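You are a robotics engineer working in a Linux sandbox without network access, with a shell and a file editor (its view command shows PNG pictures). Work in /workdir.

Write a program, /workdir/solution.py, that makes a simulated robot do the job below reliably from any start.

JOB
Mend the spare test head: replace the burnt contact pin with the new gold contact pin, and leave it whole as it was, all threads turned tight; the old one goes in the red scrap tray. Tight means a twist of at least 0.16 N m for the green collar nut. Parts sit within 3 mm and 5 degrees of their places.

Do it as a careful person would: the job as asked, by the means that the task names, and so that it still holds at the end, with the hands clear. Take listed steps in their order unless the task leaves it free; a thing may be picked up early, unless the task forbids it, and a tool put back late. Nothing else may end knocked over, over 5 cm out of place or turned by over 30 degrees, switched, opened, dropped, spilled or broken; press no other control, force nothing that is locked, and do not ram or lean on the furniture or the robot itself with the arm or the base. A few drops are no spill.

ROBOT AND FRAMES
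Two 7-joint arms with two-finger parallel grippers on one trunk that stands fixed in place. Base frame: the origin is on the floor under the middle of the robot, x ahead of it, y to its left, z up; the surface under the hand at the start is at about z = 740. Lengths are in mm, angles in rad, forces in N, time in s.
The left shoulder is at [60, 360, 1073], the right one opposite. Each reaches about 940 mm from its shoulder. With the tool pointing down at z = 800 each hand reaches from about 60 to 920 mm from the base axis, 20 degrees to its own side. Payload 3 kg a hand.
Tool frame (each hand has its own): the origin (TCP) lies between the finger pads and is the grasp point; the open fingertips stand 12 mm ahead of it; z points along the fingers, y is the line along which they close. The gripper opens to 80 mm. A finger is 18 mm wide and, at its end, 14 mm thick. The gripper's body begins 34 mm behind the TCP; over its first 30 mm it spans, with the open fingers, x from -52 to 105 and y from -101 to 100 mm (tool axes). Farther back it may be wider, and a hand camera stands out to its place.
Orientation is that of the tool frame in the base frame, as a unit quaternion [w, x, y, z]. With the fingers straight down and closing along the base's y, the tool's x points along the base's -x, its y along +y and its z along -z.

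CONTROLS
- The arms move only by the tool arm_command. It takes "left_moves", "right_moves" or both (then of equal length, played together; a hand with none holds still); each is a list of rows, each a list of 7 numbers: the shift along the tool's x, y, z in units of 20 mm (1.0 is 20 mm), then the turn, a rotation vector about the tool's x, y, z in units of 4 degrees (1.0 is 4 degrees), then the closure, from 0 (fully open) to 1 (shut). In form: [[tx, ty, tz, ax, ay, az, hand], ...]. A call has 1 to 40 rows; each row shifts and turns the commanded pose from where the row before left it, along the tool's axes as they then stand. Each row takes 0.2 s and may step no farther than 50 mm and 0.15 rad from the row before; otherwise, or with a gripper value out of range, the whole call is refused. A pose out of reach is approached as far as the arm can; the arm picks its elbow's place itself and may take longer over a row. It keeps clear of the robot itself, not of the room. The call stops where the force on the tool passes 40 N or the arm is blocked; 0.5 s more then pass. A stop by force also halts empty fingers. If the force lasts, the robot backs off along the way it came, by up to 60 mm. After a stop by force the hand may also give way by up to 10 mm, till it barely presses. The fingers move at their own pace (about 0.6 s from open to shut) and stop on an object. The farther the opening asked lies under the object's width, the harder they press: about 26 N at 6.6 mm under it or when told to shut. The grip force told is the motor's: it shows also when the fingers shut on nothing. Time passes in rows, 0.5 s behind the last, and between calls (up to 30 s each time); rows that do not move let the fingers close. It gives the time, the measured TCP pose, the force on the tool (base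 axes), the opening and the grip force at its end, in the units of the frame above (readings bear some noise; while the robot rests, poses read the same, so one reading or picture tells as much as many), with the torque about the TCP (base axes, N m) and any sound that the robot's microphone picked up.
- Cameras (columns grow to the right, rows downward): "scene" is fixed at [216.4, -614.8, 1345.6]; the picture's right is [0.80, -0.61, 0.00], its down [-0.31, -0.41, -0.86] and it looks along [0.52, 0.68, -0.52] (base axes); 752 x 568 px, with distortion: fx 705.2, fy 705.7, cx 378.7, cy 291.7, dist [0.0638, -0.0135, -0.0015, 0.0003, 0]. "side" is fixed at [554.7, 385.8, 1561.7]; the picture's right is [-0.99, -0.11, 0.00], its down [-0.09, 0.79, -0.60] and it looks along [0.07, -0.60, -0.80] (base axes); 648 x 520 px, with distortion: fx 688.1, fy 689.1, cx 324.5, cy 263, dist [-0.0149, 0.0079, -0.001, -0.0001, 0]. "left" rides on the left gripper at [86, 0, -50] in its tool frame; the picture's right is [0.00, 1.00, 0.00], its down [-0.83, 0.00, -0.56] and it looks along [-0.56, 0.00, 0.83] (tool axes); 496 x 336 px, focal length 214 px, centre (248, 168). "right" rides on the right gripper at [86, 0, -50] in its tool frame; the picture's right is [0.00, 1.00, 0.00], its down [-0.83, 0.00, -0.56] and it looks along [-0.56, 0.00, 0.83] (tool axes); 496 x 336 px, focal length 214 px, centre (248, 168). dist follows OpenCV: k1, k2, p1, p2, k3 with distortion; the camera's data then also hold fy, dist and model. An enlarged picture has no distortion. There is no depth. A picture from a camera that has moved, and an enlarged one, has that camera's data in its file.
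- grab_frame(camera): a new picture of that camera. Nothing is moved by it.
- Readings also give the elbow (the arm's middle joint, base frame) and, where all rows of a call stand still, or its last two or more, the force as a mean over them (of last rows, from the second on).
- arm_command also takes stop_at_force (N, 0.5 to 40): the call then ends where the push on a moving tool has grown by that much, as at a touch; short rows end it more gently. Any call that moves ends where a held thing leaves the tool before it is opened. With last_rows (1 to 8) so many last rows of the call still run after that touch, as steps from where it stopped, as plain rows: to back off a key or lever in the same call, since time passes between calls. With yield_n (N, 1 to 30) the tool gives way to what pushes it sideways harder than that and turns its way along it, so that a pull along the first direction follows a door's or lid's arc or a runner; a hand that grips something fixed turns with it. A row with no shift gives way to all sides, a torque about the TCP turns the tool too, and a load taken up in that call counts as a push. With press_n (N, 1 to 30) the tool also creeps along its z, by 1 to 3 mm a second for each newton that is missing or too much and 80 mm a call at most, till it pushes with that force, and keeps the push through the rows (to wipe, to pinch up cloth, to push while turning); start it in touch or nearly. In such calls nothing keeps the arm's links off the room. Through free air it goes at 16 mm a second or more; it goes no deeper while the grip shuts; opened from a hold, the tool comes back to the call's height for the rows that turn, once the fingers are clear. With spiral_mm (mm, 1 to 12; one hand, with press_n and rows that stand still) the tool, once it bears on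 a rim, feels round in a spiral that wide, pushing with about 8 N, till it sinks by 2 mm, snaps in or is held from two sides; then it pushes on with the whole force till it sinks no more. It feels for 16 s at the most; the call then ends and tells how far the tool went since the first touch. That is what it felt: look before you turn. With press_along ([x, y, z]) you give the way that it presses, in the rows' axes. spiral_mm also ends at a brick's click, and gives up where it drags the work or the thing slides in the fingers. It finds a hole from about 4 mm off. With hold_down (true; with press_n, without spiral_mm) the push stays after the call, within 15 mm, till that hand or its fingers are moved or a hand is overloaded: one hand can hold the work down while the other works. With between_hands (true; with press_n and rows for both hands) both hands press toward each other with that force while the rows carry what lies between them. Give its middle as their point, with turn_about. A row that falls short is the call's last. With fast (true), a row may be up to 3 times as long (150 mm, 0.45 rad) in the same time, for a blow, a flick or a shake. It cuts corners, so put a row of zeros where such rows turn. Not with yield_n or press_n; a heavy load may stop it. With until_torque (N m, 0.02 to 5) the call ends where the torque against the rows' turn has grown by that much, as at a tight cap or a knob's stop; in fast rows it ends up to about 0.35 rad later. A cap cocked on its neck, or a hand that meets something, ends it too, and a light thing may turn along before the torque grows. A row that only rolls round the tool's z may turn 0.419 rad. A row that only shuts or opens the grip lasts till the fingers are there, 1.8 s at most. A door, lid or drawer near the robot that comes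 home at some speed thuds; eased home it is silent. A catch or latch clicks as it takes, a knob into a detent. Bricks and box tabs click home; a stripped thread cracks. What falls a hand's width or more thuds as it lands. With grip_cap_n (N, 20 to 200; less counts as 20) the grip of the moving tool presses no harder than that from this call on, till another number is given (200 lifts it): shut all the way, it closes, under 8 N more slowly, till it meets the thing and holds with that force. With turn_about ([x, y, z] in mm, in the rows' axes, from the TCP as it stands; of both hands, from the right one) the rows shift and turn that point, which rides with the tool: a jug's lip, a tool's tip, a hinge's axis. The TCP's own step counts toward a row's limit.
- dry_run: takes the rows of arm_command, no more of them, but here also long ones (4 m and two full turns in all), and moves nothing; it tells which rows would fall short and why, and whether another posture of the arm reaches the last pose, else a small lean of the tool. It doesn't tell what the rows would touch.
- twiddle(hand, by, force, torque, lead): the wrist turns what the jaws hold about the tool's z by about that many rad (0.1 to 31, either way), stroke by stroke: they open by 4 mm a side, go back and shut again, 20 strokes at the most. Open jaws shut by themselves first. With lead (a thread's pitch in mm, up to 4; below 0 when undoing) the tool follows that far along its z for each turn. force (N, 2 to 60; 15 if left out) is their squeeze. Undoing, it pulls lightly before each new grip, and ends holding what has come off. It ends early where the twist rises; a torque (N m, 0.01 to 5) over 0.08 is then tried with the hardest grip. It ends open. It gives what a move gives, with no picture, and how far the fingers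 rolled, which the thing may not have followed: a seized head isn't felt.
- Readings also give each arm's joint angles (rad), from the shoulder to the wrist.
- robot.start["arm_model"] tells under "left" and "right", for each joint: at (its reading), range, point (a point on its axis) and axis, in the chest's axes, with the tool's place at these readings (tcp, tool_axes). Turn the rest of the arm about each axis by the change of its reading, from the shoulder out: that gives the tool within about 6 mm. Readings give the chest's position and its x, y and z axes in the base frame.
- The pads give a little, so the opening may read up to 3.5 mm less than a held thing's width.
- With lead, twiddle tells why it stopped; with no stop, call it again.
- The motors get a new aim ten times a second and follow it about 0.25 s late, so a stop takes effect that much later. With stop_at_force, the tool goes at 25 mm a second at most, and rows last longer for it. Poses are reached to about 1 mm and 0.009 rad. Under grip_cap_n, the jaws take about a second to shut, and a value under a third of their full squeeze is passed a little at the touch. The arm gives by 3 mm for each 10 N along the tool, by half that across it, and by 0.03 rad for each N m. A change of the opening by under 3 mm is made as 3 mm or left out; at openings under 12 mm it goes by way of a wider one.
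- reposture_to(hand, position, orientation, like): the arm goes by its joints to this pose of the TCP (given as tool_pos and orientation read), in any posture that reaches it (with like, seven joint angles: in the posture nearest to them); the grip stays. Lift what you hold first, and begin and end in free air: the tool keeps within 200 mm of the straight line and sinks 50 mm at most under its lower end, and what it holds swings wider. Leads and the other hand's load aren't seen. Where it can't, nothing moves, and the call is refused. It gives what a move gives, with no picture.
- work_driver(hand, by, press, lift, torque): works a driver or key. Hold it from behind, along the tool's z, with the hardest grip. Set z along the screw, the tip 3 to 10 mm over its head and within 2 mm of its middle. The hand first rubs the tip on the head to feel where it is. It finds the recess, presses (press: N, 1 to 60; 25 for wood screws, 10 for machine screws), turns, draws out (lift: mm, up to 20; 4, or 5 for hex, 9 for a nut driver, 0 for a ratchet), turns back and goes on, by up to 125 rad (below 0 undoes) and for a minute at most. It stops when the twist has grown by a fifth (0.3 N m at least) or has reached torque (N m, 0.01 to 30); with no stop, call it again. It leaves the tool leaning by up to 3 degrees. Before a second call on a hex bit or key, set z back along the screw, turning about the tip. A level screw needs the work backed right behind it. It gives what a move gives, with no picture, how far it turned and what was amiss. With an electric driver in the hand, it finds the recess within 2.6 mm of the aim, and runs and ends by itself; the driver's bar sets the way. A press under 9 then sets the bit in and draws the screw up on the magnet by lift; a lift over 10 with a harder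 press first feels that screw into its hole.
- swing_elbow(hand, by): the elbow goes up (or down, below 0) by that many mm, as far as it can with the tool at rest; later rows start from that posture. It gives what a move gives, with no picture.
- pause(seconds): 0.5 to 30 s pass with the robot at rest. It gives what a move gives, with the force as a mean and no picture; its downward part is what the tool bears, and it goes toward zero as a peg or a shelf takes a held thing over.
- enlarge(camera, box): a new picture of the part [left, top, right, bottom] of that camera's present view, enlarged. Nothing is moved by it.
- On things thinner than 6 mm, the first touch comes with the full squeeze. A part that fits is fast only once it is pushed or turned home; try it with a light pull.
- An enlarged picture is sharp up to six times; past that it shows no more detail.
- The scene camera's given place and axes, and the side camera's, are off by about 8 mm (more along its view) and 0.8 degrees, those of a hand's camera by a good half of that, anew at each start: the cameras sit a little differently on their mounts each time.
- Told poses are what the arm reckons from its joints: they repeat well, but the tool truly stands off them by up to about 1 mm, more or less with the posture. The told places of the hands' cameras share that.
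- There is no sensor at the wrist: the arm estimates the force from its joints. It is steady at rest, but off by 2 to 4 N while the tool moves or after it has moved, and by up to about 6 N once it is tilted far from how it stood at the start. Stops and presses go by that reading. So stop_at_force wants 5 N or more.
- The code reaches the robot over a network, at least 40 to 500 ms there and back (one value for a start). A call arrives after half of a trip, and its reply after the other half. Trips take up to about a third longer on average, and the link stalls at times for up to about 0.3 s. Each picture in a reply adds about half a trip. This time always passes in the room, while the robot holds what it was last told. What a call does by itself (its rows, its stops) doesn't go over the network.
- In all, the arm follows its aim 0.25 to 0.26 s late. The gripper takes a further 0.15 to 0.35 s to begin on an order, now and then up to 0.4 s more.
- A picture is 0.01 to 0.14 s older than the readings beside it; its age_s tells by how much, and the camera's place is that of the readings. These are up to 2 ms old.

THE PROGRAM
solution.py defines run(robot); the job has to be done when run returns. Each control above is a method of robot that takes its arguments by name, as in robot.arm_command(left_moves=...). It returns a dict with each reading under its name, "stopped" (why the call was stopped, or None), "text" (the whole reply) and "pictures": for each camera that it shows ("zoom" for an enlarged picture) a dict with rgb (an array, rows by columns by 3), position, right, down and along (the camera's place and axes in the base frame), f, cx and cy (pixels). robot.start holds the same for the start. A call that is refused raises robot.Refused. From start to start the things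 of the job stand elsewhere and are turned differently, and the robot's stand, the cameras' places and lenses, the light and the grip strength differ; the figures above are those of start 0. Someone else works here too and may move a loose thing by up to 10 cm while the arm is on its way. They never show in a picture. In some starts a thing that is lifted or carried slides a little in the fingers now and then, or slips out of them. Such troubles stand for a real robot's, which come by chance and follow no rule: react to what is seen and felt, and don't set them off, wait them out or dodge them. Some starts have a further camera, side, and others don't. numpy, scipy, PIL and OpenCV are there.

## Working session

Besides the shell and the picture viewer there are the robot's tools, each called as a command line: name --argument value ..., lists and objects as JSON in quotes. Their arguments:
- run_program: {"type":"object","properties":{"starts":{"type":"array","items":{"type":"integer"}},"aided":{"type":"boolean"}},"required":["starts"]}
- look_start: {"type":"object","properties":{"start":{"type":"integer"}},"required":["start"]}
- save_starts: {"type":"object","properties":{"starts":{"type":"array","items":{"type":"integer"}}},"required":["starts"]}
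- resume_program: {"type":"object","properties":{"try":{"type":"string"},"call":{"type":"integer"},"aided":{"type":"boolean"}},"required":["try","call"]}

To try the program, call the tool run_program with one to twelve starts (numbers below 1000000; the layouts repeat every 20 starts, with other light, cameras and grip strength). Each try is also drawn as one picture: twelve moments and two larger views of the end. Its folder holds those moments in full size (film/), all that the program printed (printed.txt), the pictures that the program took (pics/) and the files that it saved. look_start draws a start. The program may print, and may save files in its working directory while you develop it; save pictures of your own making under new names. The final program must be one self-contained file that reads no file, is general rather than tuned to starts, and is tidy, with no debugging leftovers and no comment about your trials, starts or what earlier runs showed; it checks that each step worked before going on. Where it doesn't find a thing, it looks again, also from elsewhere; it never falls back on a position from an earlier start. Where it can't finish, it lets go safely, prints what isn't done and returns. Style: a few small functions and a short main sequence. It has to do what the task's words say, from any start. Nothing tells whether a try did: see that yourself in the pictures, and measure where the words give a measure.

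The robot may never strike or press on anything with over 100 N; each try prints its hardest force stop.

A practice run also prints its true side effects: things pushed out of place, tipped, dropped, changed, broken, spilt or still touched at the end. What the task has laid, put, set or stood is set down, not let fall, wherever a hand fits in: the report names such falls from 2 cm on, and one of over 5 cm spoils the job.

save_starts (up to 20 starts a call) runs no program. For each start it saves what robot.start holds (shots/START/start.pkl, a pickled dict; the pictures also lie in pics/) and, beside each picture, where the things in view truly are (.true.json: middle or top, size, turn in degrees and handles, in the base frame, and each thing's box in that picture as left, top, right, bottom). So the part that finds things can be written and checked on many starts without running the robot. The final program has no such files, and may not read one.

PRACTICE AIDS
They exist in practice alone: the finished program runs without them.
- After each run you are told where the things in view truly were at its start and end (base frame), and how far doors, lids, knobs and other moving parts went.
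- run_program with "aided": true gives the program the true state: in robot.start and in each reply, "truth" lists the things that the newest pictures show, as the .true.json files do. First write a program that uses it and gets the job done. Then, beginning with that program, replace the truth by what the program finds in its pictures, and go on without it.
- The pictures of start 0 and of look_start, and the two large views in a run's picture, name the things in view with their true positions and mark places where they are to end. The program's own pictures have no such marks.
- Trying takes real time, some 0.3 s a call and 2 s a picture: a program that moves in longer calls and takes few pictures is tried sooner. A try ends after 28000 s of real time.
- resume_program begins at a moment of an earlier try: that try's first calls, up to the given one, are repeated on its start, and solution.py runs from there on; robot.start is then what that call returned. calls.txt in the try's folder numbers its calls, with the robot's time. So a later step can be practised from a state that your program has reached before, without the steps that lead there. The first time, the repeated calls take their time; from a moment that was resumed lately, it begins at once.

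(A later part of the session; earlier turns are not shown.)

View /tmp/a.png

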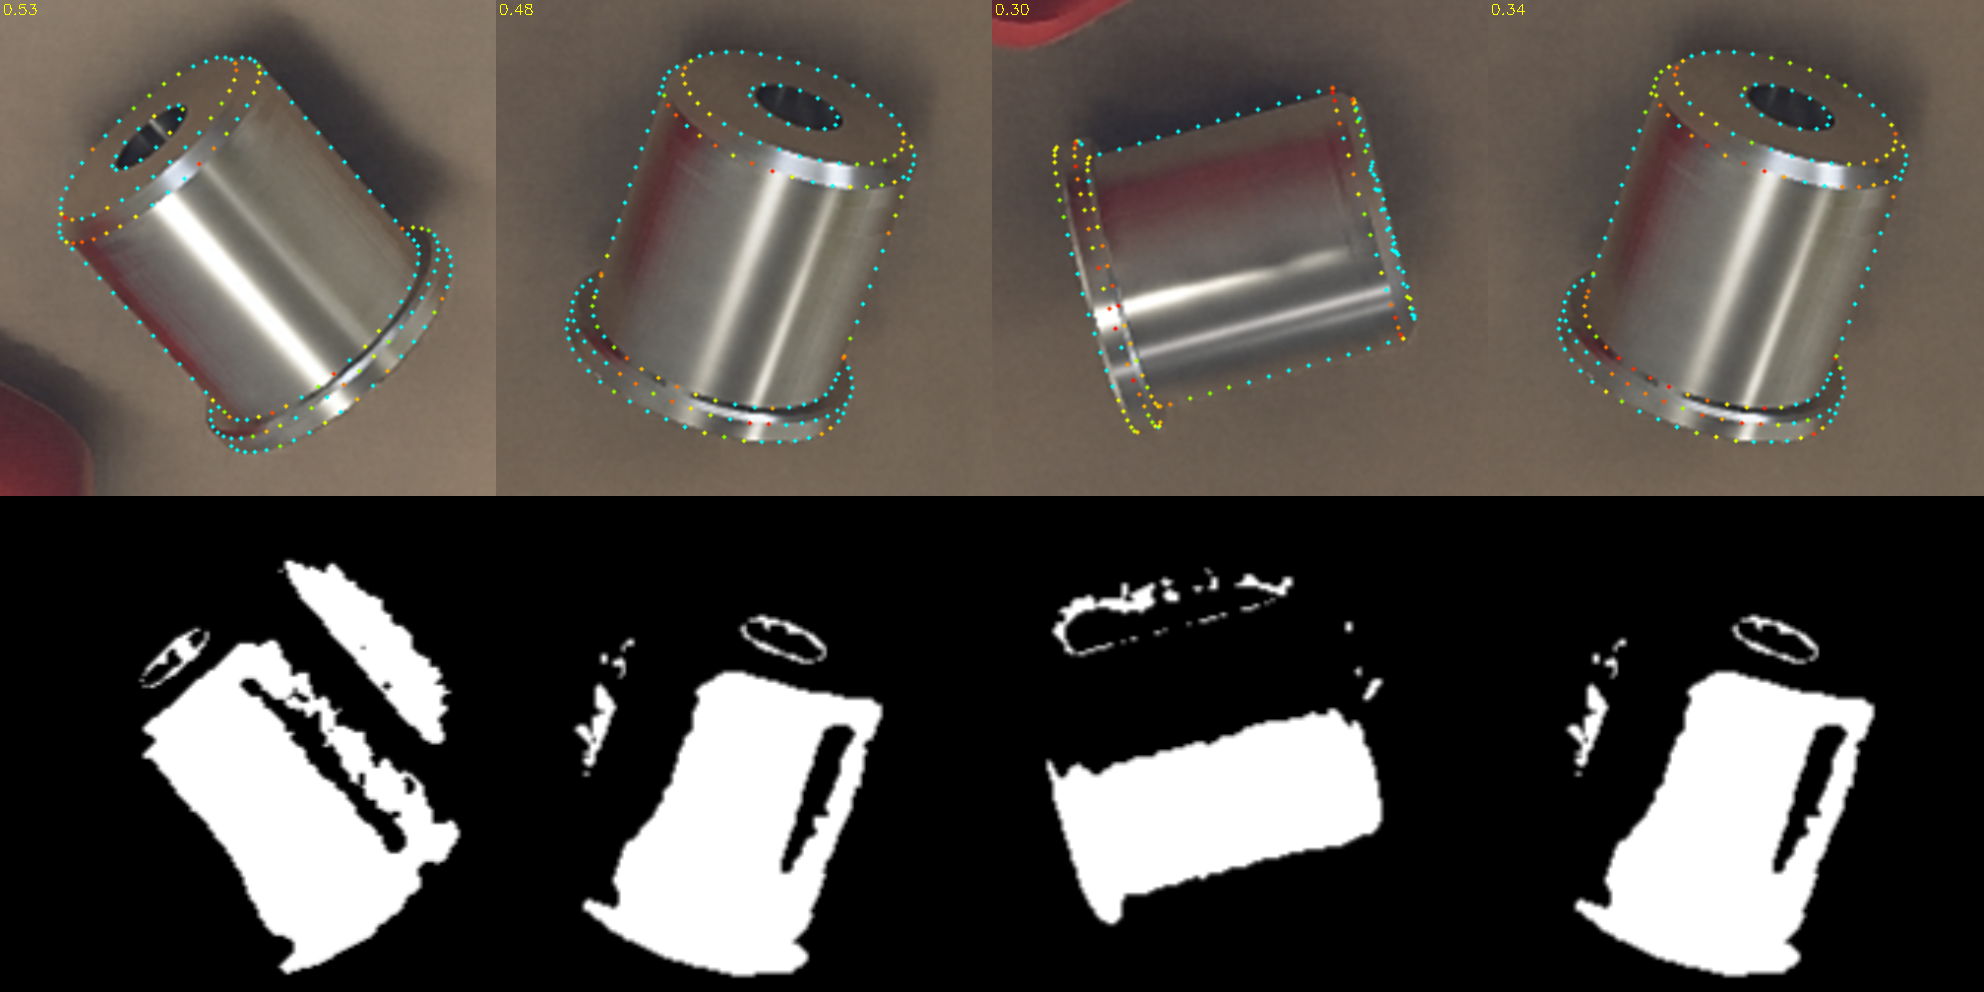

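```bash
cd /workdir && wc -l dev/core.py && sed -n 1,430p dev/core.py
```

```text
848 dev/core.py
"""Mend the test head: strip it, scrap the burnt pin, fit the gold pin and build the head up again.

Lengths are in mm, angles in rad. A tool pose is [x, y, z, yaw, lean]: with both angles zero the
fingers point down and close along y; a lean tips them about that line, away from the hand camera.
"""
from functools import cache
from itertools import islice, product

import cv2
import numpy as np
from scipy.linalg import null_space
from scipy.ndimage import binary_closing, distance_transform_edt, maximum_filter1d
from scipy.optimize import least_squares
from scipy.spatial.transform import Rotation

UP = np.array([0., 0., 1.])
TABLE, TRAY_FLOOR, TRAY_RIM = 740, 744, 764
PLATE, BLOCK, NECK, PALM_ON_PIN = 750, 775, 802, 813.5
CLEARANCE, CARRY, VANTAGE = 13, 890, 1000
LEAD, THREAD_DEPTH, TWIST = 1.5, 5, 0.3
MATCH = 0.38
CELL = 4
YAWS = np.radians(np.arange(-60, 241, 30))
STANDING, LYING, OVERTURNED = np.radians([0]), np.radians([55, -55, 90, -90]), np.radians([105, -105])
ANYHOW = np.radians(np.arange(-180, 180, 30))
ATTITUDES = np.array([UP, -UP] + [(np.cos(a), np.sin(a), 0) for a in np.radians(range(0, 360, 15))])

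# Colours: bounds on log red/green, log green/blue and log brightness, against those of the table.
BARE = (-.06, -.07, -.8), (.08, .07, .4)
RED = (.35, -9, -9), (9, 9, 9)
GREEN = (-9, -.2, -9), (-.25, 9, 9)
GOLD = (-.1, .07, -9), (.25, 9, 9)
WHITE = (-.17, -.2, -.45), (-.06, -.04, 9)
STEEL = (-.17, -.2, -9), (-.04, -.04, 9)
SOOT = (-.2, -.4, -9), (.3, -.05, -.5)
BROWN = (.03, .03, 0), (.35, .4, 9)

# Profiles of the turned parts: (height, radius) from the foot up, the head's from its neck.
PIN = [(.3, 3), (1.15, 3.9), (14, 3.9), (14, 5.9), (32, 5.9), (34.5, 2.5), (55.3, 2.5), (58.8, 1)]
INSULATOR = [(0, 6.3), (.4, 9.5), (23.9, 9.5), (25, 8.5), (25, 2.9)]
SLEEVE = [(0, 9.9), (.25, 14.35), (2.3, 14.4), (3, 12.55), (27.4, 12.55), (29, 11), (29, 4.4)]
NUT = [(0, 15.3), (.7, 19.8), (17, 19.65), (17, 13.2)]
HEAD = [(-7.3, 19.8), (9, 19.65), (9, 12.9), (9, 12.55), (27.4, 12.55), (29, 11), (29, 4.4),
        (29, 2.5), (41.3, 2.5), (44.8, 1)]


class Mishap(Exception):
    """A step did not work and can be tried again."""


class Unfinished(Exception):
    """The job cannot go on."""


def turn(vector):
    return Rotation.from_rotvec(vector).as_matrix()


def tool_axes(yaw, lean):
    return turn(yaw * UP) @ turn([0, np.pi - lean, 0])


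def wrap(angle, middle=0):
    return middle + (angle - middle + np.pi) % (2 * np.pi) - np.pi


def apart(a, b):
    return np.linalg.norm(a[..., :2] - b[..., :2], axis=-1)


def lattice(*ticks):
    return np.stack(np.meshgrid(*ticks, indexing='ij'), -1).reshape(-1, len(ticks))


def square(reach, step):
    ticks = np.arange(-reach, reach + .01, step)
    return lattice(ticks, ticks, [0])


def raised(pose, by):
    return pose + [0, 0, by, 0, 0]


def above(pose):
    """The pose at a height where the hand and its load pass over the head."""
    return raised(pose, max(0, CARRY + 40 * abs(pose[4]) - pose[2]))


class Part:
    """A turned part. Its point lies on its axis, where the fingers take it.

    seat is the height of its foot over the neck; pitches, the tilts at which it can be put down.
    """

    def __init__(self, name, colour, profile, grip=0, seat=0, pitches=STANDING):
        self.name, self.colour, self.pitches = name, colour, pitches
        self.profile = np.array(profile) - [grip, 0]
        self.width = 2 * np.interp(-8, *self.profile.T)
        self.middle, self.seat = self.profile[[0, -1], 0].mean(), (seat + grip) * UP
        self.point, self.axis, self.threaded, self.lost = np.zeros(3), UP, False, False

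    def shape(self, axis):
        """What shows of the profile: an upright pin has its tail in a hole."""
        return self.profile[3 if self.pitches is LYING and axis[2] > .9 else 0:]

    def depth(self, rise):
        """How far it reaches below its point when its axis has that upward component."""
        return (self.profile @ [-rise, np.sqrt(max(0, 1 - rise ** 2))]).max()

    def span(self, yaw):
        """The room that it takes between fingers that close on its point at that yaw."""
        along = self.axis @ turn(yaw * UP)[:, 1]
        return self.width if abs(along) < .1 else 2 * max(self.depth(along), self.depth(-along))

    def cover(self, points):
        """The height of its top for those points that are over it or nearly so."""
        reach = max(self.depth(self.axis[0]), self.depth(self.axis[1])) + 6
        return (apart(points, self.point) < reach) * (self.point[2] + self.depth(-self.axis[2]))


# ---------------------------------------------------------------- seeing

class View:
    """A hand camera's picture. mount is the shift and turn of that camera from its told place."""

    def __init__(self, picture, mount, table_tint):
        self.picture, self.mount = picture, mount
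        self.told = np.column_stack([picture[key] for key in ('right', 'down', 'along')])
        self.tone = cv2.GaussianBlur(np.log(picture['rgb'].astype('f4') + 12), (0, 0), 1)
        self.tint = self.tone @ [[1, 0, 0], [-1, 1, 1], [0, -1, 0]] - table_tint

    @property
    def eye(self):
        return self.picture['position'] + self.told @ self.mount[:3]

    def project(self, points):
        seen = (points - self.eye) @ (self.told @ turn(self.mount[3:]))
        centre = [self.picture['cx'] - .5, self.picture['cy'] - .5]
        return seen[..., :2] / np.maximum(seen[..., 2:], 1) * self.picture['f'] + centre

    def scale(self, points):
        return self.picture['f'] / ((points - self.eye) @ self.told[:, 2])

    def normals(self, points, tangents):
        along = self.project(points + .01 * tangents) - self.project(points) + 1e-12
        return along[:, ::-1] * [1, -1] / np.linalg.norm(along, axis=1, keepdims=True)

    def mask(self, colour):
        return ((self.tint > colour[0]) & (self.tint < colour[1])).all(2).astype('f4')

    def edges(self, blur):
        """Each pixel's edge direction as a doubled angle, of length 1 where the edge is clear."""
        smooth = cv2.GaussianBlur(self.tone, (0, 0), blur)
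        dy, dx = np.array(np.gradient(smooth, axis=(0, 1))) * np.hypot(blur, 1)
        xx, yy, xy = (dx * dx).sum(2), (dy * dy).sum(2), (dx * dy).sum(2)
        return (np.dstack([xx - yy, 2 * xy]) / (xx + yy + .001)[..., None]).astype('f4')


def sample(image, pixels):
    return cv2.remap(image, pixels.astype('f4'), None, cv2.INTER_LINEAR)


def outline(profile, point, axis, eye, gap):
    """Points and tangents of a turned part's rims and flanks as the eye sees them; which are on its contour."""
    height = (eye - point) @ axis
    outward = eye - point - height * axis
    distance = np.linalg.norm(outward)
    rows = [(r * np.cos(a), r * np.sin(a), z, -np.sin(a), np.cos(a), 0) for z, r in profile
            for a in np.linspace(0, 2 * np.pi, int(6.3 * r / gap) + 1, endpoint=False)]
    for (z0, r0), (z1, r1) in zip(profile, profile[1:]):
        if z1 - z0 > 3 and r0 < distance:
            x, y = r0 / distance, np.sqrt(1 - (r0 / distance) ** 2)
            for z, side in product(np.arange(z0 + gap / 2, z1, gap), (-1, 1)):
                r = np.interp(z, (z0, z1), (r0, r1))
                rows.append((r * x, r * y * side, z, 0, 0, 1))
    points, tangents = np.hsplit(np.array(rows), 2)
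    sight = ([distance, 0, height] - points) / np.hypot(distance, height)
    x, y, z = (points + np.outer(np.geomspace(.3, 70, 40), [1, -1])[..., None, None] * sight).T
    seen, contour = (np.hypot(x, y) > np.interp(z, *profile.T, left=0, right=0) - .05).all(2).T
    axes = np.array([outward / distance, np.cross(axis, outward) / distance, axis])
    return point + points[seen] @ axes, tangents[seen] @ axes, contour[seen]


def search(views, part, poses, shifts=np.zeros((1, 3)), step=.5):
    """Distinct matches (score, point, axis) of the shifted poses to edges and colour, the best first."""
    points, axes = map(np.array, zip(*poses))
    scores = np.zeros((len(poses), len(shifts)))
    for view in views:
        edges = view.edges(max(.5, .5 * step * view.scale(points[0])))
        coloured = view.mask(part.colour)
        if part.colour != GREEN:
            edges[cv2.dilate(view.mask(GREEN), np.ones((7, 7))) > 0] = 0
        for score, point, axis in zip(scores, points, axes):
            rim, tangents, contour = outline(part.shape(axis), point, axis, view.eye, min(2, 2 * step))
            inner = rim - .3 * np.cross(axis, np.cross(rim - point, axis))
            x, y = view.normals(rim, tangents).T
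            along = sample(edges, view.project(rim + shifts[:, None])) * np.c_[x * x - y * y, 2 * x * y]
            tinted = sample(coloured, view.project(inner + shifts[:, None]))
            agreement = np.average(along.sum(2), 1, np.where(contour, 1, min(1, part.width / 20) ** 2))
            score += agreement * np.minimum(1, 3 * tinted.mean(1)) / len(views)
    points = points[:, None] + shifts
    while True:
        best = np.unravel_index(scores.argmax(), scores.shape)
        yield scores[best], points[best], axes[best[0]]
        scores[(apart(points, points[best]) < 15) & (axes @ axes[best[0]] > .8)[:, None]] = 0


def match(*arguments):
    return next(search(*arguments))


def trace(view, points, tangents, reach):
    """The strongest edge within reach across each outline point: pixels, normals in mm, weights."""
    pixels, normals = view.project(points), view.normals(points, tangents)
    scale, steps = view.scale(points)[:, None], np.linspace(-reach, reach, 21)
    line = sample(view.tone, pixels[:, None] + (steps * scale)[..., None] * normals[:, None])
    slope = np.linalg.norm(line[:, 2:] - line[:, :-2], axis=2) / (reach / 5)
    peak = slope.max(1)
    crest = np.maximum(slope - .7 * peak[:, None], 1e-9)
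    offset = (crest @ steps[1:-1] / crest.sum(1))[:, None]
    clear = (peak > slope[:, [0, -1]].max(1)) & line.all((1, 2))
    weights = clear * peak ** 2 / (peak ** 2 + .015) * np.sqrt(20 / len(points))
    return pixels + normals * offset * scale, normals / scale, weights


def refine(views, profile, point, axis, shift, tilt=0, remount=0, starts=None):
    """Fit a part's point and axis, and the camera's mount, to the edges in these views.

    shift, tilt and remount tell how far each may be off; starts, where the part shows in each view.
    """
    spread = np.r_[shift, [tilt] * 3, remount * np.array([6, 6, 12, .01, .01, .01])]
    mount, first_mount = views[0].mount, views[0].mount.copy()

    def place(guess):
        change = guess * spread
        mount[:] = first_mount + change[6:]
        return point + change[:3], turn(change[3:6])

    def misfit(guess):
        centre, turned = place(guess)
        terms = [guess]
        for view, rim, pixels, normals, weights in traces:
            gap = ((view.project(centre + rim @ turned.T) - pixels) * normals).sum(1) / .15
            terms.append(weights * gap / (1 + gap ** 2 / 4) ** .25)
        return np.concatenate(terms)

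    best = np.zeros(12)
    for reach in 2, 1.5, 1, .6, .6:
        centre, turned = place(best)
        traces = []
        for view, start in zip(views, starts or [centre] * len(views)):
            rim, tangents, _ = outline(profile, start, turned @ axis, view.eye, 1)
            traces.append((view, (rim - start) @ turned, *trace(view, rim, tangents, reach)))
        best, starts = least_squares(misfit, best, method='lm').x, None
    centre, turned = place(best)
    return centre, turned @ axis


# ---------------------------------------------------------------- moving

class Hand:
    """One arm with its gripper and camera."""

    def __init__(self, robot, side):
        self.robot, self.side, self.sign = robot, side, {'left': 1, 'right': -1}[side]
        self.shoulder = np.array([60, 360 * self.sign, 1073.])
        self.mount, self.table_tint, self.closure = np.zeros(6), 0, 0.
        self.load = self.hold = self.neck = None
        self.note(robot.start)
        self.first = View(robot.start['pictures'][side], self.mount, 0), self.pose[:3], self.axes

    def note(self, reply):
        """Take over a reply's readings and tell why the call stopped, if it did."""
        position, orientation, joints, self.opening = (
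            reply[f'{self.side}_{key}'] for key in ('tool_pos', 'orientation', 'joint angles', 'width'))
        self.axes = axes = Rotation.from_quat(np.roll(orientation, -1)).as_matrix()
        yaw = wrap(np.arctan2(-axes[0, 1], axes[1, 1]), self.sign * (joints[6] - .4))
        self.pose = np.r_[position, yaw, np.arctan2(-axes[2, 0], -axes[2, 2])]
        stopped = reply.get('stopped') or ''
        if self.load and ('left the tool' in stopped or self.opening < 2.5):
            part, self.load = self.load, None
            part.point, part.lost = self.pose[:3], True
            raise Mishap(f'the {part.name} slipped out of the fingers')
        return stopped

    def rows(self, stops, step, swing):
        """Rows from the measured pose through these poses, at most step mm and swing rad each."""
        rows, pose, axes = [], self.pose, self.axes
        for stop in stops:
            way = stop - pose
            count = max(np.linalg.norm(way[:3]) / step, np.linalg.norm(way[3:]) / swing)
            for goal in np.linspace(pose, stop, int(count) + 2)[1:]:
                goal_axes = tool_axes(*goal[3:])
                twist = Rotation.from_matrix(axes.T @ goal_axes).as_rotvec(degrees=True)
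                rows.append(np.r_[(goal - pose)[:3] @ axes / 20, twist / 4, self.closure].tolist())
                pose, axes = goal, goal_axes
        return rows

    def command(self, rows, still=1, **options):
        rows = rows + [[0] * 6 + [self.closure]] * still
        for first in range(0, len(rows), 40):
            reply = self.robot.arm_command(**{f'{self.side}_moves': rows[first:first + 40]}, **options)
            if stopped := self.note(reply):
                return stopped
        return ''

    def reaches(self, *poses):
        stops = [stop for pose in poses for stop in (above(pose), pose, above(pose))][:-1]
        reply = self.robot.dry_run(**{f'{self.side}_moves': self.rows(stops, 200, .7)})
        return 'fall short' not in reply['text']

    def move(self, *stops, step=40):
        if self.command(self.rows(stops, step, .135)):
            raise Mishap(f'the {self.side} hand was stopped on its way')

    def feel(self, pose, heights):
        """Go down through these heights over the pose, ever slower, until a touch."""
        for height in [height for height in heights if height < self.pose[2] - pose[2]]:
            step = np.clip(height / 6, 1.3, 5)
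            if self.command(self.rows([raised(pose, height)], step, .02), stop_at_force=6):
                break
        return self.pose[2] - pose[2]

    def jaws(self, opening):
        self.closure = float(1 - opening / 80)
        self.command([])

    def twiddle(self, by, **options):
        reply = self.robot.twiddle(hand=self.side, by=by, lead=float(LEAD * np.sign(by)), **options)
        stopped = self.note(reply)
        self.closure = 1. if 'still held' in stopped else max(0., 1 - self.opening / 80)
        return stopped

    def let_go(self):
        self.load = None
        self.jaws(min(80, self.opening + 17))

    def rise(self):
        if above(self.pose)[2] > self.pose[2] + 10:
            self.move(above(self.pose), step=8)

    def hover(self, point, height, yaw=0):
        """Stand over the point, or as near to that as the arm comes with ease."""
        self.rise()
        self.closure = 1. if self.load else 0.
        place = self.shoulder + (point - self.shoulder) * min(1, 770 / apart(point, self.shoulder))
        y = self.sign * max(self.sign * place[1], -200)
        self.move(np.array([max(place[0], 330), y, height, yaw, 0]))

    def rest(self):
        self.rise()
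        self.move(np.array([380, 480 * self.sign, 1050, 0, 0]))

    def look(self, point=None, half=40):
        """The camera's whole picture, or an enlarged one that reaches half mm around the point."""
        if point is None:
            picture = self.robot.grab_frame(camera=self.side)['pictures'][self.side]
        else:
            view, position, axes = self.first
            point = position + axes @ ((point - self.pose[:3]) @ self.axes)
            size = np.array(view.tone.shape[1::-1])
            span = size * np.clip(half * view.scale(point) / size[1], 1 / 12, 1 / 2)
            centre = np.clip(view.project(point), span, size - span)
            box = np.r_[centre - span, centre + span].astype(int).tolist()
            picture = self.robot.enlarge(camera=self.side, box=box)['pictures']['zoom']
        return View(picture, self.mount, self.table_tint)


@cache
def gripper_hull(opening):
    """Tool-frame points that fill the fingers, palm, bracket, camera and wrist; where each piece begins."""
    inner, outer = opening / 2, opening / 2 + 16
    boxes = [(-9, 9, inner, outer, -34, 12), (-9, 9, -outer, -inner, -34, 12),
             (-32, 32, -100, 100, -90, -34), (-52, -32, -35, 35, -90, -44),
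             (60, 102, -25, 25, -80, -52), (-55, 55, -55, 55, -260, -110)]
    pieces = [lattice(*(np.linspace(a, b, int(b - a) // 15 + 2) for a, b in np.reshape(box, (3, 2))))
              for box in boxes]
    return np.concatenate(pieces), np.cumsum([0] + [len(piece) for piece in pieces[:-1]])


class Bench:
    """The hands, one of them at work, the parts, and a chart of where bare table and red tray were seen."""

    def __init__(self, robot, parts):
        self.hands, self.parts = (Hand(robot, 'left'), Hand(robot, 'right')), parts
        self.hand, self.relief, self.failed_grasps = self.hands[1], None, []
        self.cells = lattice(np.arange(100, 1200, CELL), np.arange(-700, 700, CELL), [0])
        self.cells = self.cells.reshape(1100 // CELL, -1, 3)
        self.charts = {colour: np.zeros(self.cells.shape[:2], bool) for colour in (BARE, RED)}

    def use(self, hand):
        if hand is not self.hand:
            self.hand.rest()
        self.hand = hand
        return hand

    def hand_for(self, point):
        return self.use(self.hands[0 if point[1] > self.hand.neck[1] + 40 else 1])

    def index(self, points):
        steps = np.round((points - self.cells[0, 0])[..., :2] / CELL).astype(int)
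        return tuple(np.clip(steps, 0, np.array(self.cells.shape[:2]) - 1).T)

    def survey(self):
        """Chart what the camera sees short of the fingers. What is wide counts as tall."""
        view = self.hand.look()
        for colour, height in (BARE, TABLE), (RED, TRAY_RIM - 6):
            pixels = view.project(self.cells + height * UP)
            seen = ((pixels > 2) & (pixels < np.array(view.tone.shape[1::-1]) * [.99, .63])).all(2)
            self.charts[colour][seen] = sample(cv2.blur(view.mask(colour), (3, 3)), pixels)[seen] > .5
        inside = CELL * distance_transform_edt(~(self.charts[BARE] | self.charts[RED]))
        height = np.minimum(1.7 * inside, 20) + 1.7 * np.maximum(inside - 30, 0)
        self.relief = np.where(self.charts[RED], TRAY_RIM, TABLE + height)

    def room(self, colour):
        """For each cell, how far that colour reaches all around it."""
        chart = self.charts[colour]
        return CELL * distance_transform_edt(binary_closing(chart, iterations=5) if colour == RED else chart)

    def others(self, part):
        return [other for other in self.parts if other is not part and not other.lost]

    def ground(self, part, points):
        """The height of whatever, but for that part, is under these points."""
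        radius = apart(points, self.hand.neck)
        head = np.interp(radius, [18, 20, 40, 44], [NECK, BLOCK, BLOCK, PLATE])
        fixed = np.where(radius < 75, head, self.relief[self.index(points)])
        return np.max([fixed] + [other.cover(points) for other in self.others(part)], axis=0)

    def touch(self, part, pose, span):
```

```bash
cd /workdir && sed -n 430,900p dev/core.py
```

```text
    def touch(self, part, pose, span):
        """How deep the hand, opened around that span, may get into other things at this pose."""
        points, pieces = gripper_hull(round(span) + 16)
        points = pose[:3] + points @ tool_axes(*pose[3:]).T
        return np.maximum.reduceat(self.ground(part, points) - points[:, 2], pieces).clip(0).sum()

    def strain(self, part, pose, span):
        """A pose's cost: for what the hand may touch, for a stretched arm and for a twisted wrist."""
        stretch = np.linalg.norm(pose[:3] - 207 * tool_axes(*pose[3:])[:, 2] - self.hand.shoulder)
        twist = .4 * abs(pose[3]) + abs(pose[4]) + 2 * pose[4] ** 2
        return self.touch(part, pose, span) / 3 + max(0, stretch - 780) / 10 + twist


# ---------------------------------------------------------------- finding

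def find_head(hand, head):
    """Look over the table for green things, and take the nearest that has the head's outline."""
    for y in -40, -200, 120:
        hand.table_tint = 0
        hand.hover(np.array([520, y, 0]), VANTAGE)
        wide = hand.look()
        hand.table_tint = np.median(wide.tint[wide.mask(BROWN) > 0], axis=0)
        spots = lattice(np.arange(350, 900, 4), np.arange(-400, 400, 4), [NECK + 5])
        green = cv2.blur(View(wide.picture, hand.mount, hand.table_tint).mask(GREEN), (3, 3))
        spots = spots[sample(green, wide.project(spots)[None])[0] > .6]
        while len(spots):
            spot = spots[0] * [1, 1, 0] + [15, 0, NECK]
            score, point, _ = match([hand.look(spot, 60)], head, [(spot, UP)], square(30, 1.5), 1.5)
            if score > .7 * MATCH:
                return point
            spots = spots[apart(spots, spot) > 30]
    raise Unfinished('the test head was not found')


def calibrate(bench, head):
    """Work out the camera's mounting error and the head's place from views all around the head."""
    hand = bench.hand
    for _ in range(2):
        hand.neck, views = find_head(hand, head), []
        for back, height, yaw in (60, 950, 0), (30, 900, -.8), (20, 880, 0), (20, 890, 1.4), (40, 920, .5):
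            hand.hover(hand.neck - [back, 0, 0], height, -hand.sign * yaw)
            views.append(hand.look(hand.neck + 15 * UP, 52))
        for reach in 28, 8, 4:
            starts = [match([view], head, [(hand.neck, UP)], square(reach, 1), 1)[1] for view in views]
            hand.neck, _ = refine(views, head.profile, hand.neck, UP, [20, 20, 0], remount=1, starts=starts)
        if all(match([view], head, [(hand.neck, UP)])[0] > MATCH for view in views):
            hand.hover(hand.neck + [-150, 120 * hand.sign, 0], VANTAGE)
            return bench.survey()
        hand.mount[:] = 0
    raise Unfinished('the views of the test head do not agree')


def confirm(hand, part):
    """Whether a close look shows the part about where it is thought to be; its pose is brought up to date."""
    view = hand.look(part.point + part.middle * part.axis)
    score, point, axis = match([view], part, [(part.point, part.axis)], square(3, .5))
    part.lost = score < MATCH
    if not part.lost:
        part.point, _ = refine([view], part.shape(axis), point, axis, [2, 2, 0])
    return not part.lost


def scan(bench, part, spot, reach):
    """Score, point and axis of the best match within reach of the spot, in views from three sides."""
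    hand, views, places, best = bench.hand_for(spot), [], [], (0, spot, UP)
    for yaw in -1, 0, 1:
        stand = np.minimum(spot - 90 * turn(yaw * UP)[:, 0], hand.neck + [120, np.inf, 0])
        hand.hover(stand, VANTAGE, yaw)
        views.append(hand.look(spot + 20 * UP, reach + 25))
    poses = [(spot + (3 + part.depth(axis[2])) * UP, axis) for axis in ATTITUDES]
    for view in views:
        shifts = square(reach, 2)
        tinted = cv2.blur(view.mask(part.colour), (int(40 * view.scale(spot)),) * 2)
        shifts = shifts[sample(tinted, view.project(spot + 15 * UP + shifts)[None])[0] > .01]
        for score, point, axis in islice(search([view], part, poses, shifts, 2), 3) if len(shifts) else ():
            middle = point + part.middle * axis
            if score > .9 * MATCH and all(apart(middle, place) > 8 for place in places):
                places.append(middle)
                matches = triangulate(part, views, middle, view.eye - middle)
                best = max([best] + [(score * likelihood(bench, part, *pose), *pose) for score, *pose in matches],
                           key=lambda found: found[0])
    return best


def triangulate(part, views, middle, ray):
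    """The best few scores, points and axes, in all these views, of a part whose middle is near this ray."""
    shifts = (np.arange(-8, 40, 2.5)[:, None, None] * ray / ray[2] + square(6, 2)).reshape(-1, 3)
    poses = [(middle - part.middle * axis, axis) for axis in ATTITUDES]
    for score, point, axis in islice(search(views, part, poses, shifts, 2), 3):
        for step in (2, 1, 1) if score > .7 * MATCH else ():
            axes = [turn(vector) @ axis for vector in .1 * step * square(1, 1)[:, :2] @ null_space([axis]).T]
            poses = [(point + part.middle * (axis - other), other) for other in axes]
            score, point, axis = match(views, part, poses, step * lattice(*[range(-2, 3)] * 3), step)
        if score > .7 * MATCH:
            point, axis = refine(views, part.shape(axis), point, axis, [1, 1, 1], .1)
            yield score, point, np.sign(axis[2]) * UP if abs(axis[2]) > .99 else axis


def likelihood(bench, part, point, axis):
    """Nothing for a pose inside the head or in the air, less than one for the place of another part."""
    foot, radius = point[2] - part.depth(axis[2]), apart(point, bench.hand.neck)
    if radius < 12 or (radius < 25 and foot < BLOCK - 4) or (radius > 45 and foot > TRAY_RIM):
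        return 0
    return .75 if any(apart(point, other.point) < 15 for other in bench.others(part)) else 1


def seek(bench, part):
    """Search the head and the table, patch by patch outward, for the part in any attitude.

    The longer the search lasts, the fainter the match it will settle for.
    """
    near, neck, best = part.point, bench.hand.neck, 0
    patches = [(spot, 70) for spot in np.r_[near[:2], TABLE] + square(390, 130)
               if (abs(spot - neck + [50, 0, 0]) < [250, 450, 99]).all()] + [(seat_spot(bench, part), 24)]
    patches.sort(key=lambda patch: apart(patch[0], near) + patch[1])
    for count, (spot, reach) in enumerate(patches):
        score, point, axis = scan(bench, part, spot, reach)
        if score > .8 * MATCH and reach > 24:
            score, point, axis = scan(bench, part, point - part.depth(axis[2]) * UP, 24)
        if score > best:
            best, part.point, part.axis = score, point, axis
        if best > max(MATCH, .5 - .02 * count):
            part.lost = False
            return
    raise Unfinished(f'the {part.name} was not found')


def find(bench, part):
    """Bring the part's pose and the chart around it up to date, with the nearer hand above it."""
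    def visit():
        bench.hand_for(part.point).hover(part.point - [30, 0, 0], CARRY + 15)
        return bench.hand

    if part.lost or not confirm(visit(), part):
        seek(bench, part)
        visit()
    bench.survey()


# ---------------------------------------------------------------- handling

def holding_pose(part, hold, spot, yaw, pitch):
    """The tool pose that has the part, held so, resting on the spot with its axis pitched from upright."""
    offset, axis = hold
    lean = wrap(np.arctan2(-axis[0], -axis[2]) - pitch)
    axes = tool_axes(yaw, lean)
    return np.r_[spot + part.depth(axes[2] @ axis) * UP - axes @ offset, yaw, lean]


def hold_of(part, position, axes):
    """The part's point and axis in the frame of a tool."""
    return (part.point - position) @ axes, part.axis @ axes


def placings(bench, part, hold, spot, pitches):
    """The least strained ways to put the part, held so, on the spot: each with strain, pose and pitch."""
    ways = [(holding_pose(part, hold, spot, yaw, pitch), pitch)
            for yaw, pitch in product(-bench.hand.sign * YAWS, pitches)]
    ways = [(bench.strain(part, pose, part.width), pose, pitch) for pose, pitch in ways if abs(pose[4]) < 1.4]
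    return sorted(ways, key=lambda way: way[0])[:6]


def plan(bench, part, spot, pitches, leeway):
    """The least strained grasp that gets the part to the spot and touches nothing by more than the leeway."""
    hand, yaws, options = bench.hand, -bench.hand.sign * YAWS, []
    foot, top = part.point[2] - part.depth(part.axis[2]), part.point[2] + part.depth(-part.axis[2])
    if abs(part.axis[2]) < 1:
        sides = np.arange(0, 6.2, np.pi / 6 if pitches is ANYHOW else np.pi)
        yaws = wrap(np.arctan2(part.axis[1], part.axis[0]) + sides, -1.6 * hand.sign)
    for yaw, lean in product(yaws, np.radians([0] if part.threaded else range(-45, 31, 15))):
        heights = (part.point[2], foot + 12 * np.cos(lean) + 9 * abs(np.sin(lean)) + 2,
                   part.threaded * PALM_ON_PIN, (pitches is ANYHOW) * (top - 12))
        grasp = np.r_[part.point[:2], max(heights), yaw, lean]
        if bench.touch(part, grasp, part.span(yaw)) < leeway:
            cost = bench.strain(part, grasp, part.span(yaw))
            cost += 4 * sum(abs(grasp - old)[3:].max() < .2 for old in bench.failed_grasps)
            hold = hold_of(part, grasp[:3], tool_axes(yaw, lean))
            options += [(cost + way[0], grasp, way[1]) for way in placings(bench, part, hold, spot, pitches)]
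    options.sort(key=lambda option: option[0])
    return next((grasp for _, grasp, end in options[:40] if hand.reaches(grasp, end)), None)


def straddle(hand, part, grasp):
    """Bring the open fingers down on both sides of the part, checking on the way that it is still there."""
    hand.move(above(grasp))
    hand.closure = max(0., 1 - float(part.span(grasp[3]) + 16) / 80)
    hand.move(raised(grasp, 50), step=20)
    point = part.point
    if not confirm(hand, part):
        raise Mishap(f'the {part.name} has moved')
    if hand.feel(grasp + np.r_[part.point - point, 0, 0], (30, 8, 0)) > 3:
        raise Mishap(f'the fingers did not get around the {part.name}')


def unscrew(hand, nut):
    """Turn the nut off its thread and bring the fingers lower around it."""
    if not any('come off' in hand.twiddle(-31, force=25, torque=1) for _ in range(4)):
        raise Mishap('the nut did not come off its thread')
    nut.threaded, nut.point = False, np.r_[hand.pose[:2], NECK + nut.seat[2]]
    hand.jaws(nut.width + 16)
    hand.feel(np.r_[nut.point, hand.pose[3], 0], (0,))


def pick(hand, part, grasp):
    straddle(hand, part, grasp)
    if part.threaded:
        unscrew(hand, part)
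    hand.hold, span = hold_of(part, hand.pose[:3], hand.axes), part.span(grasp[3])
    hand.jaws(0)
    if not (span - 4 if span == part.width else 3) < hand.opening < span + 2.5:
        hand.let_go()
        raise Mishap(f'the {part.name} is not in the fingers')
    hand.load = part


def take(bench, part, where, pitches):
    """Pick the part up and tell where and how to put it down.

    One on its head is first laid on its side. One that is hemmed in is first shifted, or else its neighbour.
    """
    rise, neck = part.axis[2], bench.hand.neck
    routes = [(part, free_spot, OVERTURNED) if rise < -.7 and pitches is STANDING else (part, where, pitches),
              (part, free_spot, ANYHOW if abs(rise) < .7 else part.pitches)]
    routes += [(other, free_spot, STANDING) for other in bench.others(part)
               if other.pitches is STANDING and apart(other.point, part.point) < 50 < apart(other.point, neck)]
    first = len(bench.failed_grasps) // 2 % len(routes)
    for leeway, (thing, where, pitches) in product((10, 60), routes[first:] + routes[:first]):
        grasp = plan(bench, thing, where(bench, thing), pitches, leeway)
        if grasp is not None:
            bench.failed_grasps.append(grasp)
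            pick(bench.hand, thing, grasp)
            bench.failed_grasps.clear()
            return where, pitches
    raise Unfinished(f'the {part.name} is out of reach')


def carry(bench, goal):
    """Take the held part over the goal, low enough that it would not fall far from the fingers."""
    hand, part = bench.hand, bench.hand.load
    count = max(apart(goal, hand.pose) / 10, np.linalg.norm((goal - hand.pose)[3:]) / .13)
    stops, heights = np.linspace(hand.pose, goal, int(count) + 2), []
    size = np.hypot(*part.profile.T).max()
    for pose in stops:
        axes = tool_axes(*pose[3:])
        point, axis = hand.hold @ axes.T
        underside = point + square(size, size / 3) - part.depth(axis[2]) * UP
        points = np.r_[gripper_hull(round(hand.opening))[0] @ axes.T, underside]
        ground = bench.ground(part, pose[:3] + points).clip(TRAY_RIM)
        heights.append(min((ground - points[:, 2]).max() + CLEARANCE, above(pose)[2]))
    heights = maximum_filter1d(heights, 3)
    stops[:, 2] = np.minimum(np.maximum.accumulate(heights), np.maximum.accumulate(heights[::-1])[::-1])
    hand.move(*stops, step=11)


def inspect(hand):
    """Measure how the part sits in the fingers, in which it may have slid."""
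    part = hand.load
    point, axis = hand.pose[:3] + hand.axes @ hand.hold[0], hand.axes @ hand.hold[1]
    view = hand.look(point - 8 * axis, 34)
    shifts = lattice([0], np.arange(-1.5, 1.6, .5), np.arange(-4, 15, .5)) @ hand.axes.T
    start = match([view], part, [(point, axis)], shifts)[1]
    point, axis = refine([view], part.profile, point, axis, [1, 1, 2], .03, starts=[start])
    return (point - hand.pose[:3]) @ hand.axes, axis @ hand.axes


def lower(bench, where, pitches):
    """Set the held part down on the spot that where gives, feeling for the hole if it catches on the head."""
    hand, part = bench.hand, bench.hand.load
    spot = where(bench, part)
    ways = (way for way in placings(bench, part, hand.hold, spot, pitches) if hand.reaches(way[1]))
    _, pose, pitch = next(ways, (None, None, None))
    if pose is None:
        raise Mishap(f'the place for the {part.name} is out of reach')
    carry(bench, pose)
    hold = hand.hold if pitches is ANYHOW else inspect(hand)
    pose = holding_pose(part, hold, spot, pose[3], pitch)
    hand.move(raised(pose, hand.pose[2] - pose[2]))
    short = hand.feel(pose, (48, 38, 28, 18, 9, -3) if where is seat_spot else (12, -4))
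    if short > 4 and where is seat_spot:
        hand.command([], still=3, press_n=8, spiral_mm=4, press_along=(-hold[1]).tolist())
        short = hand.feel(np.r_[hand.pose[:2], pose[2:]], (-3,))
    if short > 7:
        hand.hover(spot, CARRY)
        bench.survey()
        raise Mishap(f'the {part.name} stopped {short:.0f} mm short')
    part.axis = turn(pose[3] * UP)[:, 0] * np.sign(pitch) if pitch else UP
    part.point = np.r_[(hand.pose[:3] + hand.axes @ hold[0])[:2], spot[2] + part.depth(part.axis[2])]
    part.lost = pitches is ANYHOW
    hand.let_go()
    hand.rise()


def seat_spot(bench, part):
    return bench.hand.neck + part.seat - part.depth(1) * UP


def free_spot(bench, _):
    """A clear place on the table, close in front of the head."""
    cost = apart(bench.cells, bench.hand.neck + [-50, -15, 0]) + 50 * (60 - bench.room(BARE)).clip(0)
    return bench.cells.reshape(-1, 3)[cost.argmin()] + TABLE * UP


def tray_spot(bench, _):
    """The middle of the scrap tray; it is looked for anew where the chart does not show it whole."""
    for offset in (-60, -200), (-120, 0), (-150, -300), (-60, 200):
        room = bench.room(RED)
        if room.max() > 42:
            return bench.cells[room > room.max() - 5].mean(0) + TRAY_FLOOR * UP
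        bench.hand.hover(bench.hand.neck + np.r_[offset, 0], VANTAGE)
        bench.survey()
    raise Unfinished('the red scrap tray was not found')


def bring(bench, part, where, pitches, arrived):
    """Take the part to the spot that where gives, as often as it takes for a look to show it arrived.

    What will not go down there is set aside, looked at and taken anew.
    """
    for _ in range(16):
        try:
            if not bench.hand.load:
                find(bench, part)
                if arrived():
                    return
                routes = [take(bench, part, where, pitches)] * 2
            if routes:
                lower(bench, *routes.pop())
            else:
                lower(bench, free_spot, bench.hand.load.pitches)
                part.lost = True
        except Mishap as mishap:
            print(f'Trying again: {mishap}.')
    raise Unfinished(f'the {part.name} did not get to its place')


def take_off(bench, part):
    bring(bench, part, free_spot, STANDING, lambda: apart(part.point, bench.hand.neck) > 50)


def scrap(bench, pin):
    def in_tray():
        return pin.point[2] < TRAY_RIM and bench.room(RED)[bench.index(pin.point)] > 10

    bring(bench, pin, tray_spot, LYING, in_tray)


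def fit(bench, part):
    def seated():
        return np.linalg.norm(part.point - bench.hand.neck - part.seat) < 3 and part.axis[2] == 1

    bring(bench, part, seat_spot, STANDING, seated)


def tighten(bench, nut):
    """Turn the nut down until it holds the twist, and see that it has gone all the way."""
    for twist in TWIST, TWIST, .8 * TWIST:
        fit(bench, nut)
        hand, nut.threaded = bench.hand, True
        try:
            straddle(hand, nut, np.r_[nut.point[:2], PALM_ON_PIN + THREAD_DEPTH, 0, 0])
            hand.jaws(0)
            hand.feel(hand.pose, (-3,))
            tight = any('torque asked' in hand.twiddle(25, force=20, torque=twist) for _ in range(3))
            hand.jaws(nut.width + 20)
            hand.hover(hand.neck - [30, 0, 0], CARRY)
            nut.point = hand.neck + nut.seat - THREAD_DEPTH * UP
            if tight and confirm(hand, nut) and apart(nut.point, hand.neck) < 1:
                return
        except Mishap as mishap:
            print(f'Trying again: {mishap}.')
        take_off(bench, nut)
    raise Unfinished('the nut did not turn tight')


def withdraw(bench):
    """Set down what is still held and take the hand away."""
    hand = bench.hand
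    for _ in range(3):
        try:
            if hand.load:
                lower(bench, free_spot, hand.load.pitches)
            return hand.rest()
        except (Mishap, hand.robot.Refused) as mishap:
            print(f'The hand is not yet clear: {mishap}.')


def locate(bench, head):
    """Find the head with each hand, and with it its parts; then look for the gold pin."""
    *fitted, gold_pin = bench.parts
    for hand in bench.hands[::-1]:
        bench.use(hand)
        calibrate(bench, head)
    for part in fitted:
        part.point = hand.neck + part.seat - part.threaded * THREAD_DEPTH * UP
    gold_pin.point = hand.neck + [0, 150, 0]
    seek(bench, gold_pin)


def run(robot):
    head = Part('test head', GREEN, HEAD)
    nut = Part('collar nut', GREEN, NUT, grip=15.5, seat=THREAD_DEPTH - 8)
    sleeve = Part('nose sleeve', STEEL, SLEEVE, grip=17.5)
    insulator = Part('insulator', WHITE, INSULATOR, grip=16)
    burnt_pin = Part('burnt pin', SOOT, PIN, grip=30, seat=-14, pitches=LYING)
    gold_pin = Part('gold pin', GOLD, PIN, grip=30, seat=-14, pitches=LYING)
    nut.threaded = True
    bench = Bench(robot, [nut, sleeve, insulator, burnt_pin, gold_pin])
    steps = [(locate, head), (take_off, nut), (take_off, sleeve), (take_off, insulator), (scrap, burnt_pin),
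             (fit, gold_pin), (fit, insulator), (fit, sleeve), (tighten, nut)]
    try:
        while steps:
            step, part = steps[0]
            step(bench, part)
            steps.pop(0)
        print('The test head is mended.')
    except (Unfinished, Mishap, robot.Refused) as reason:
        left = ', '.join(f"{step.__name__.replace('_', ' ')} the {part.name}" for step, part in steps)
        print(f'Stopped: {reason}. Not done: {left}.')
    withdraw(bench)
```

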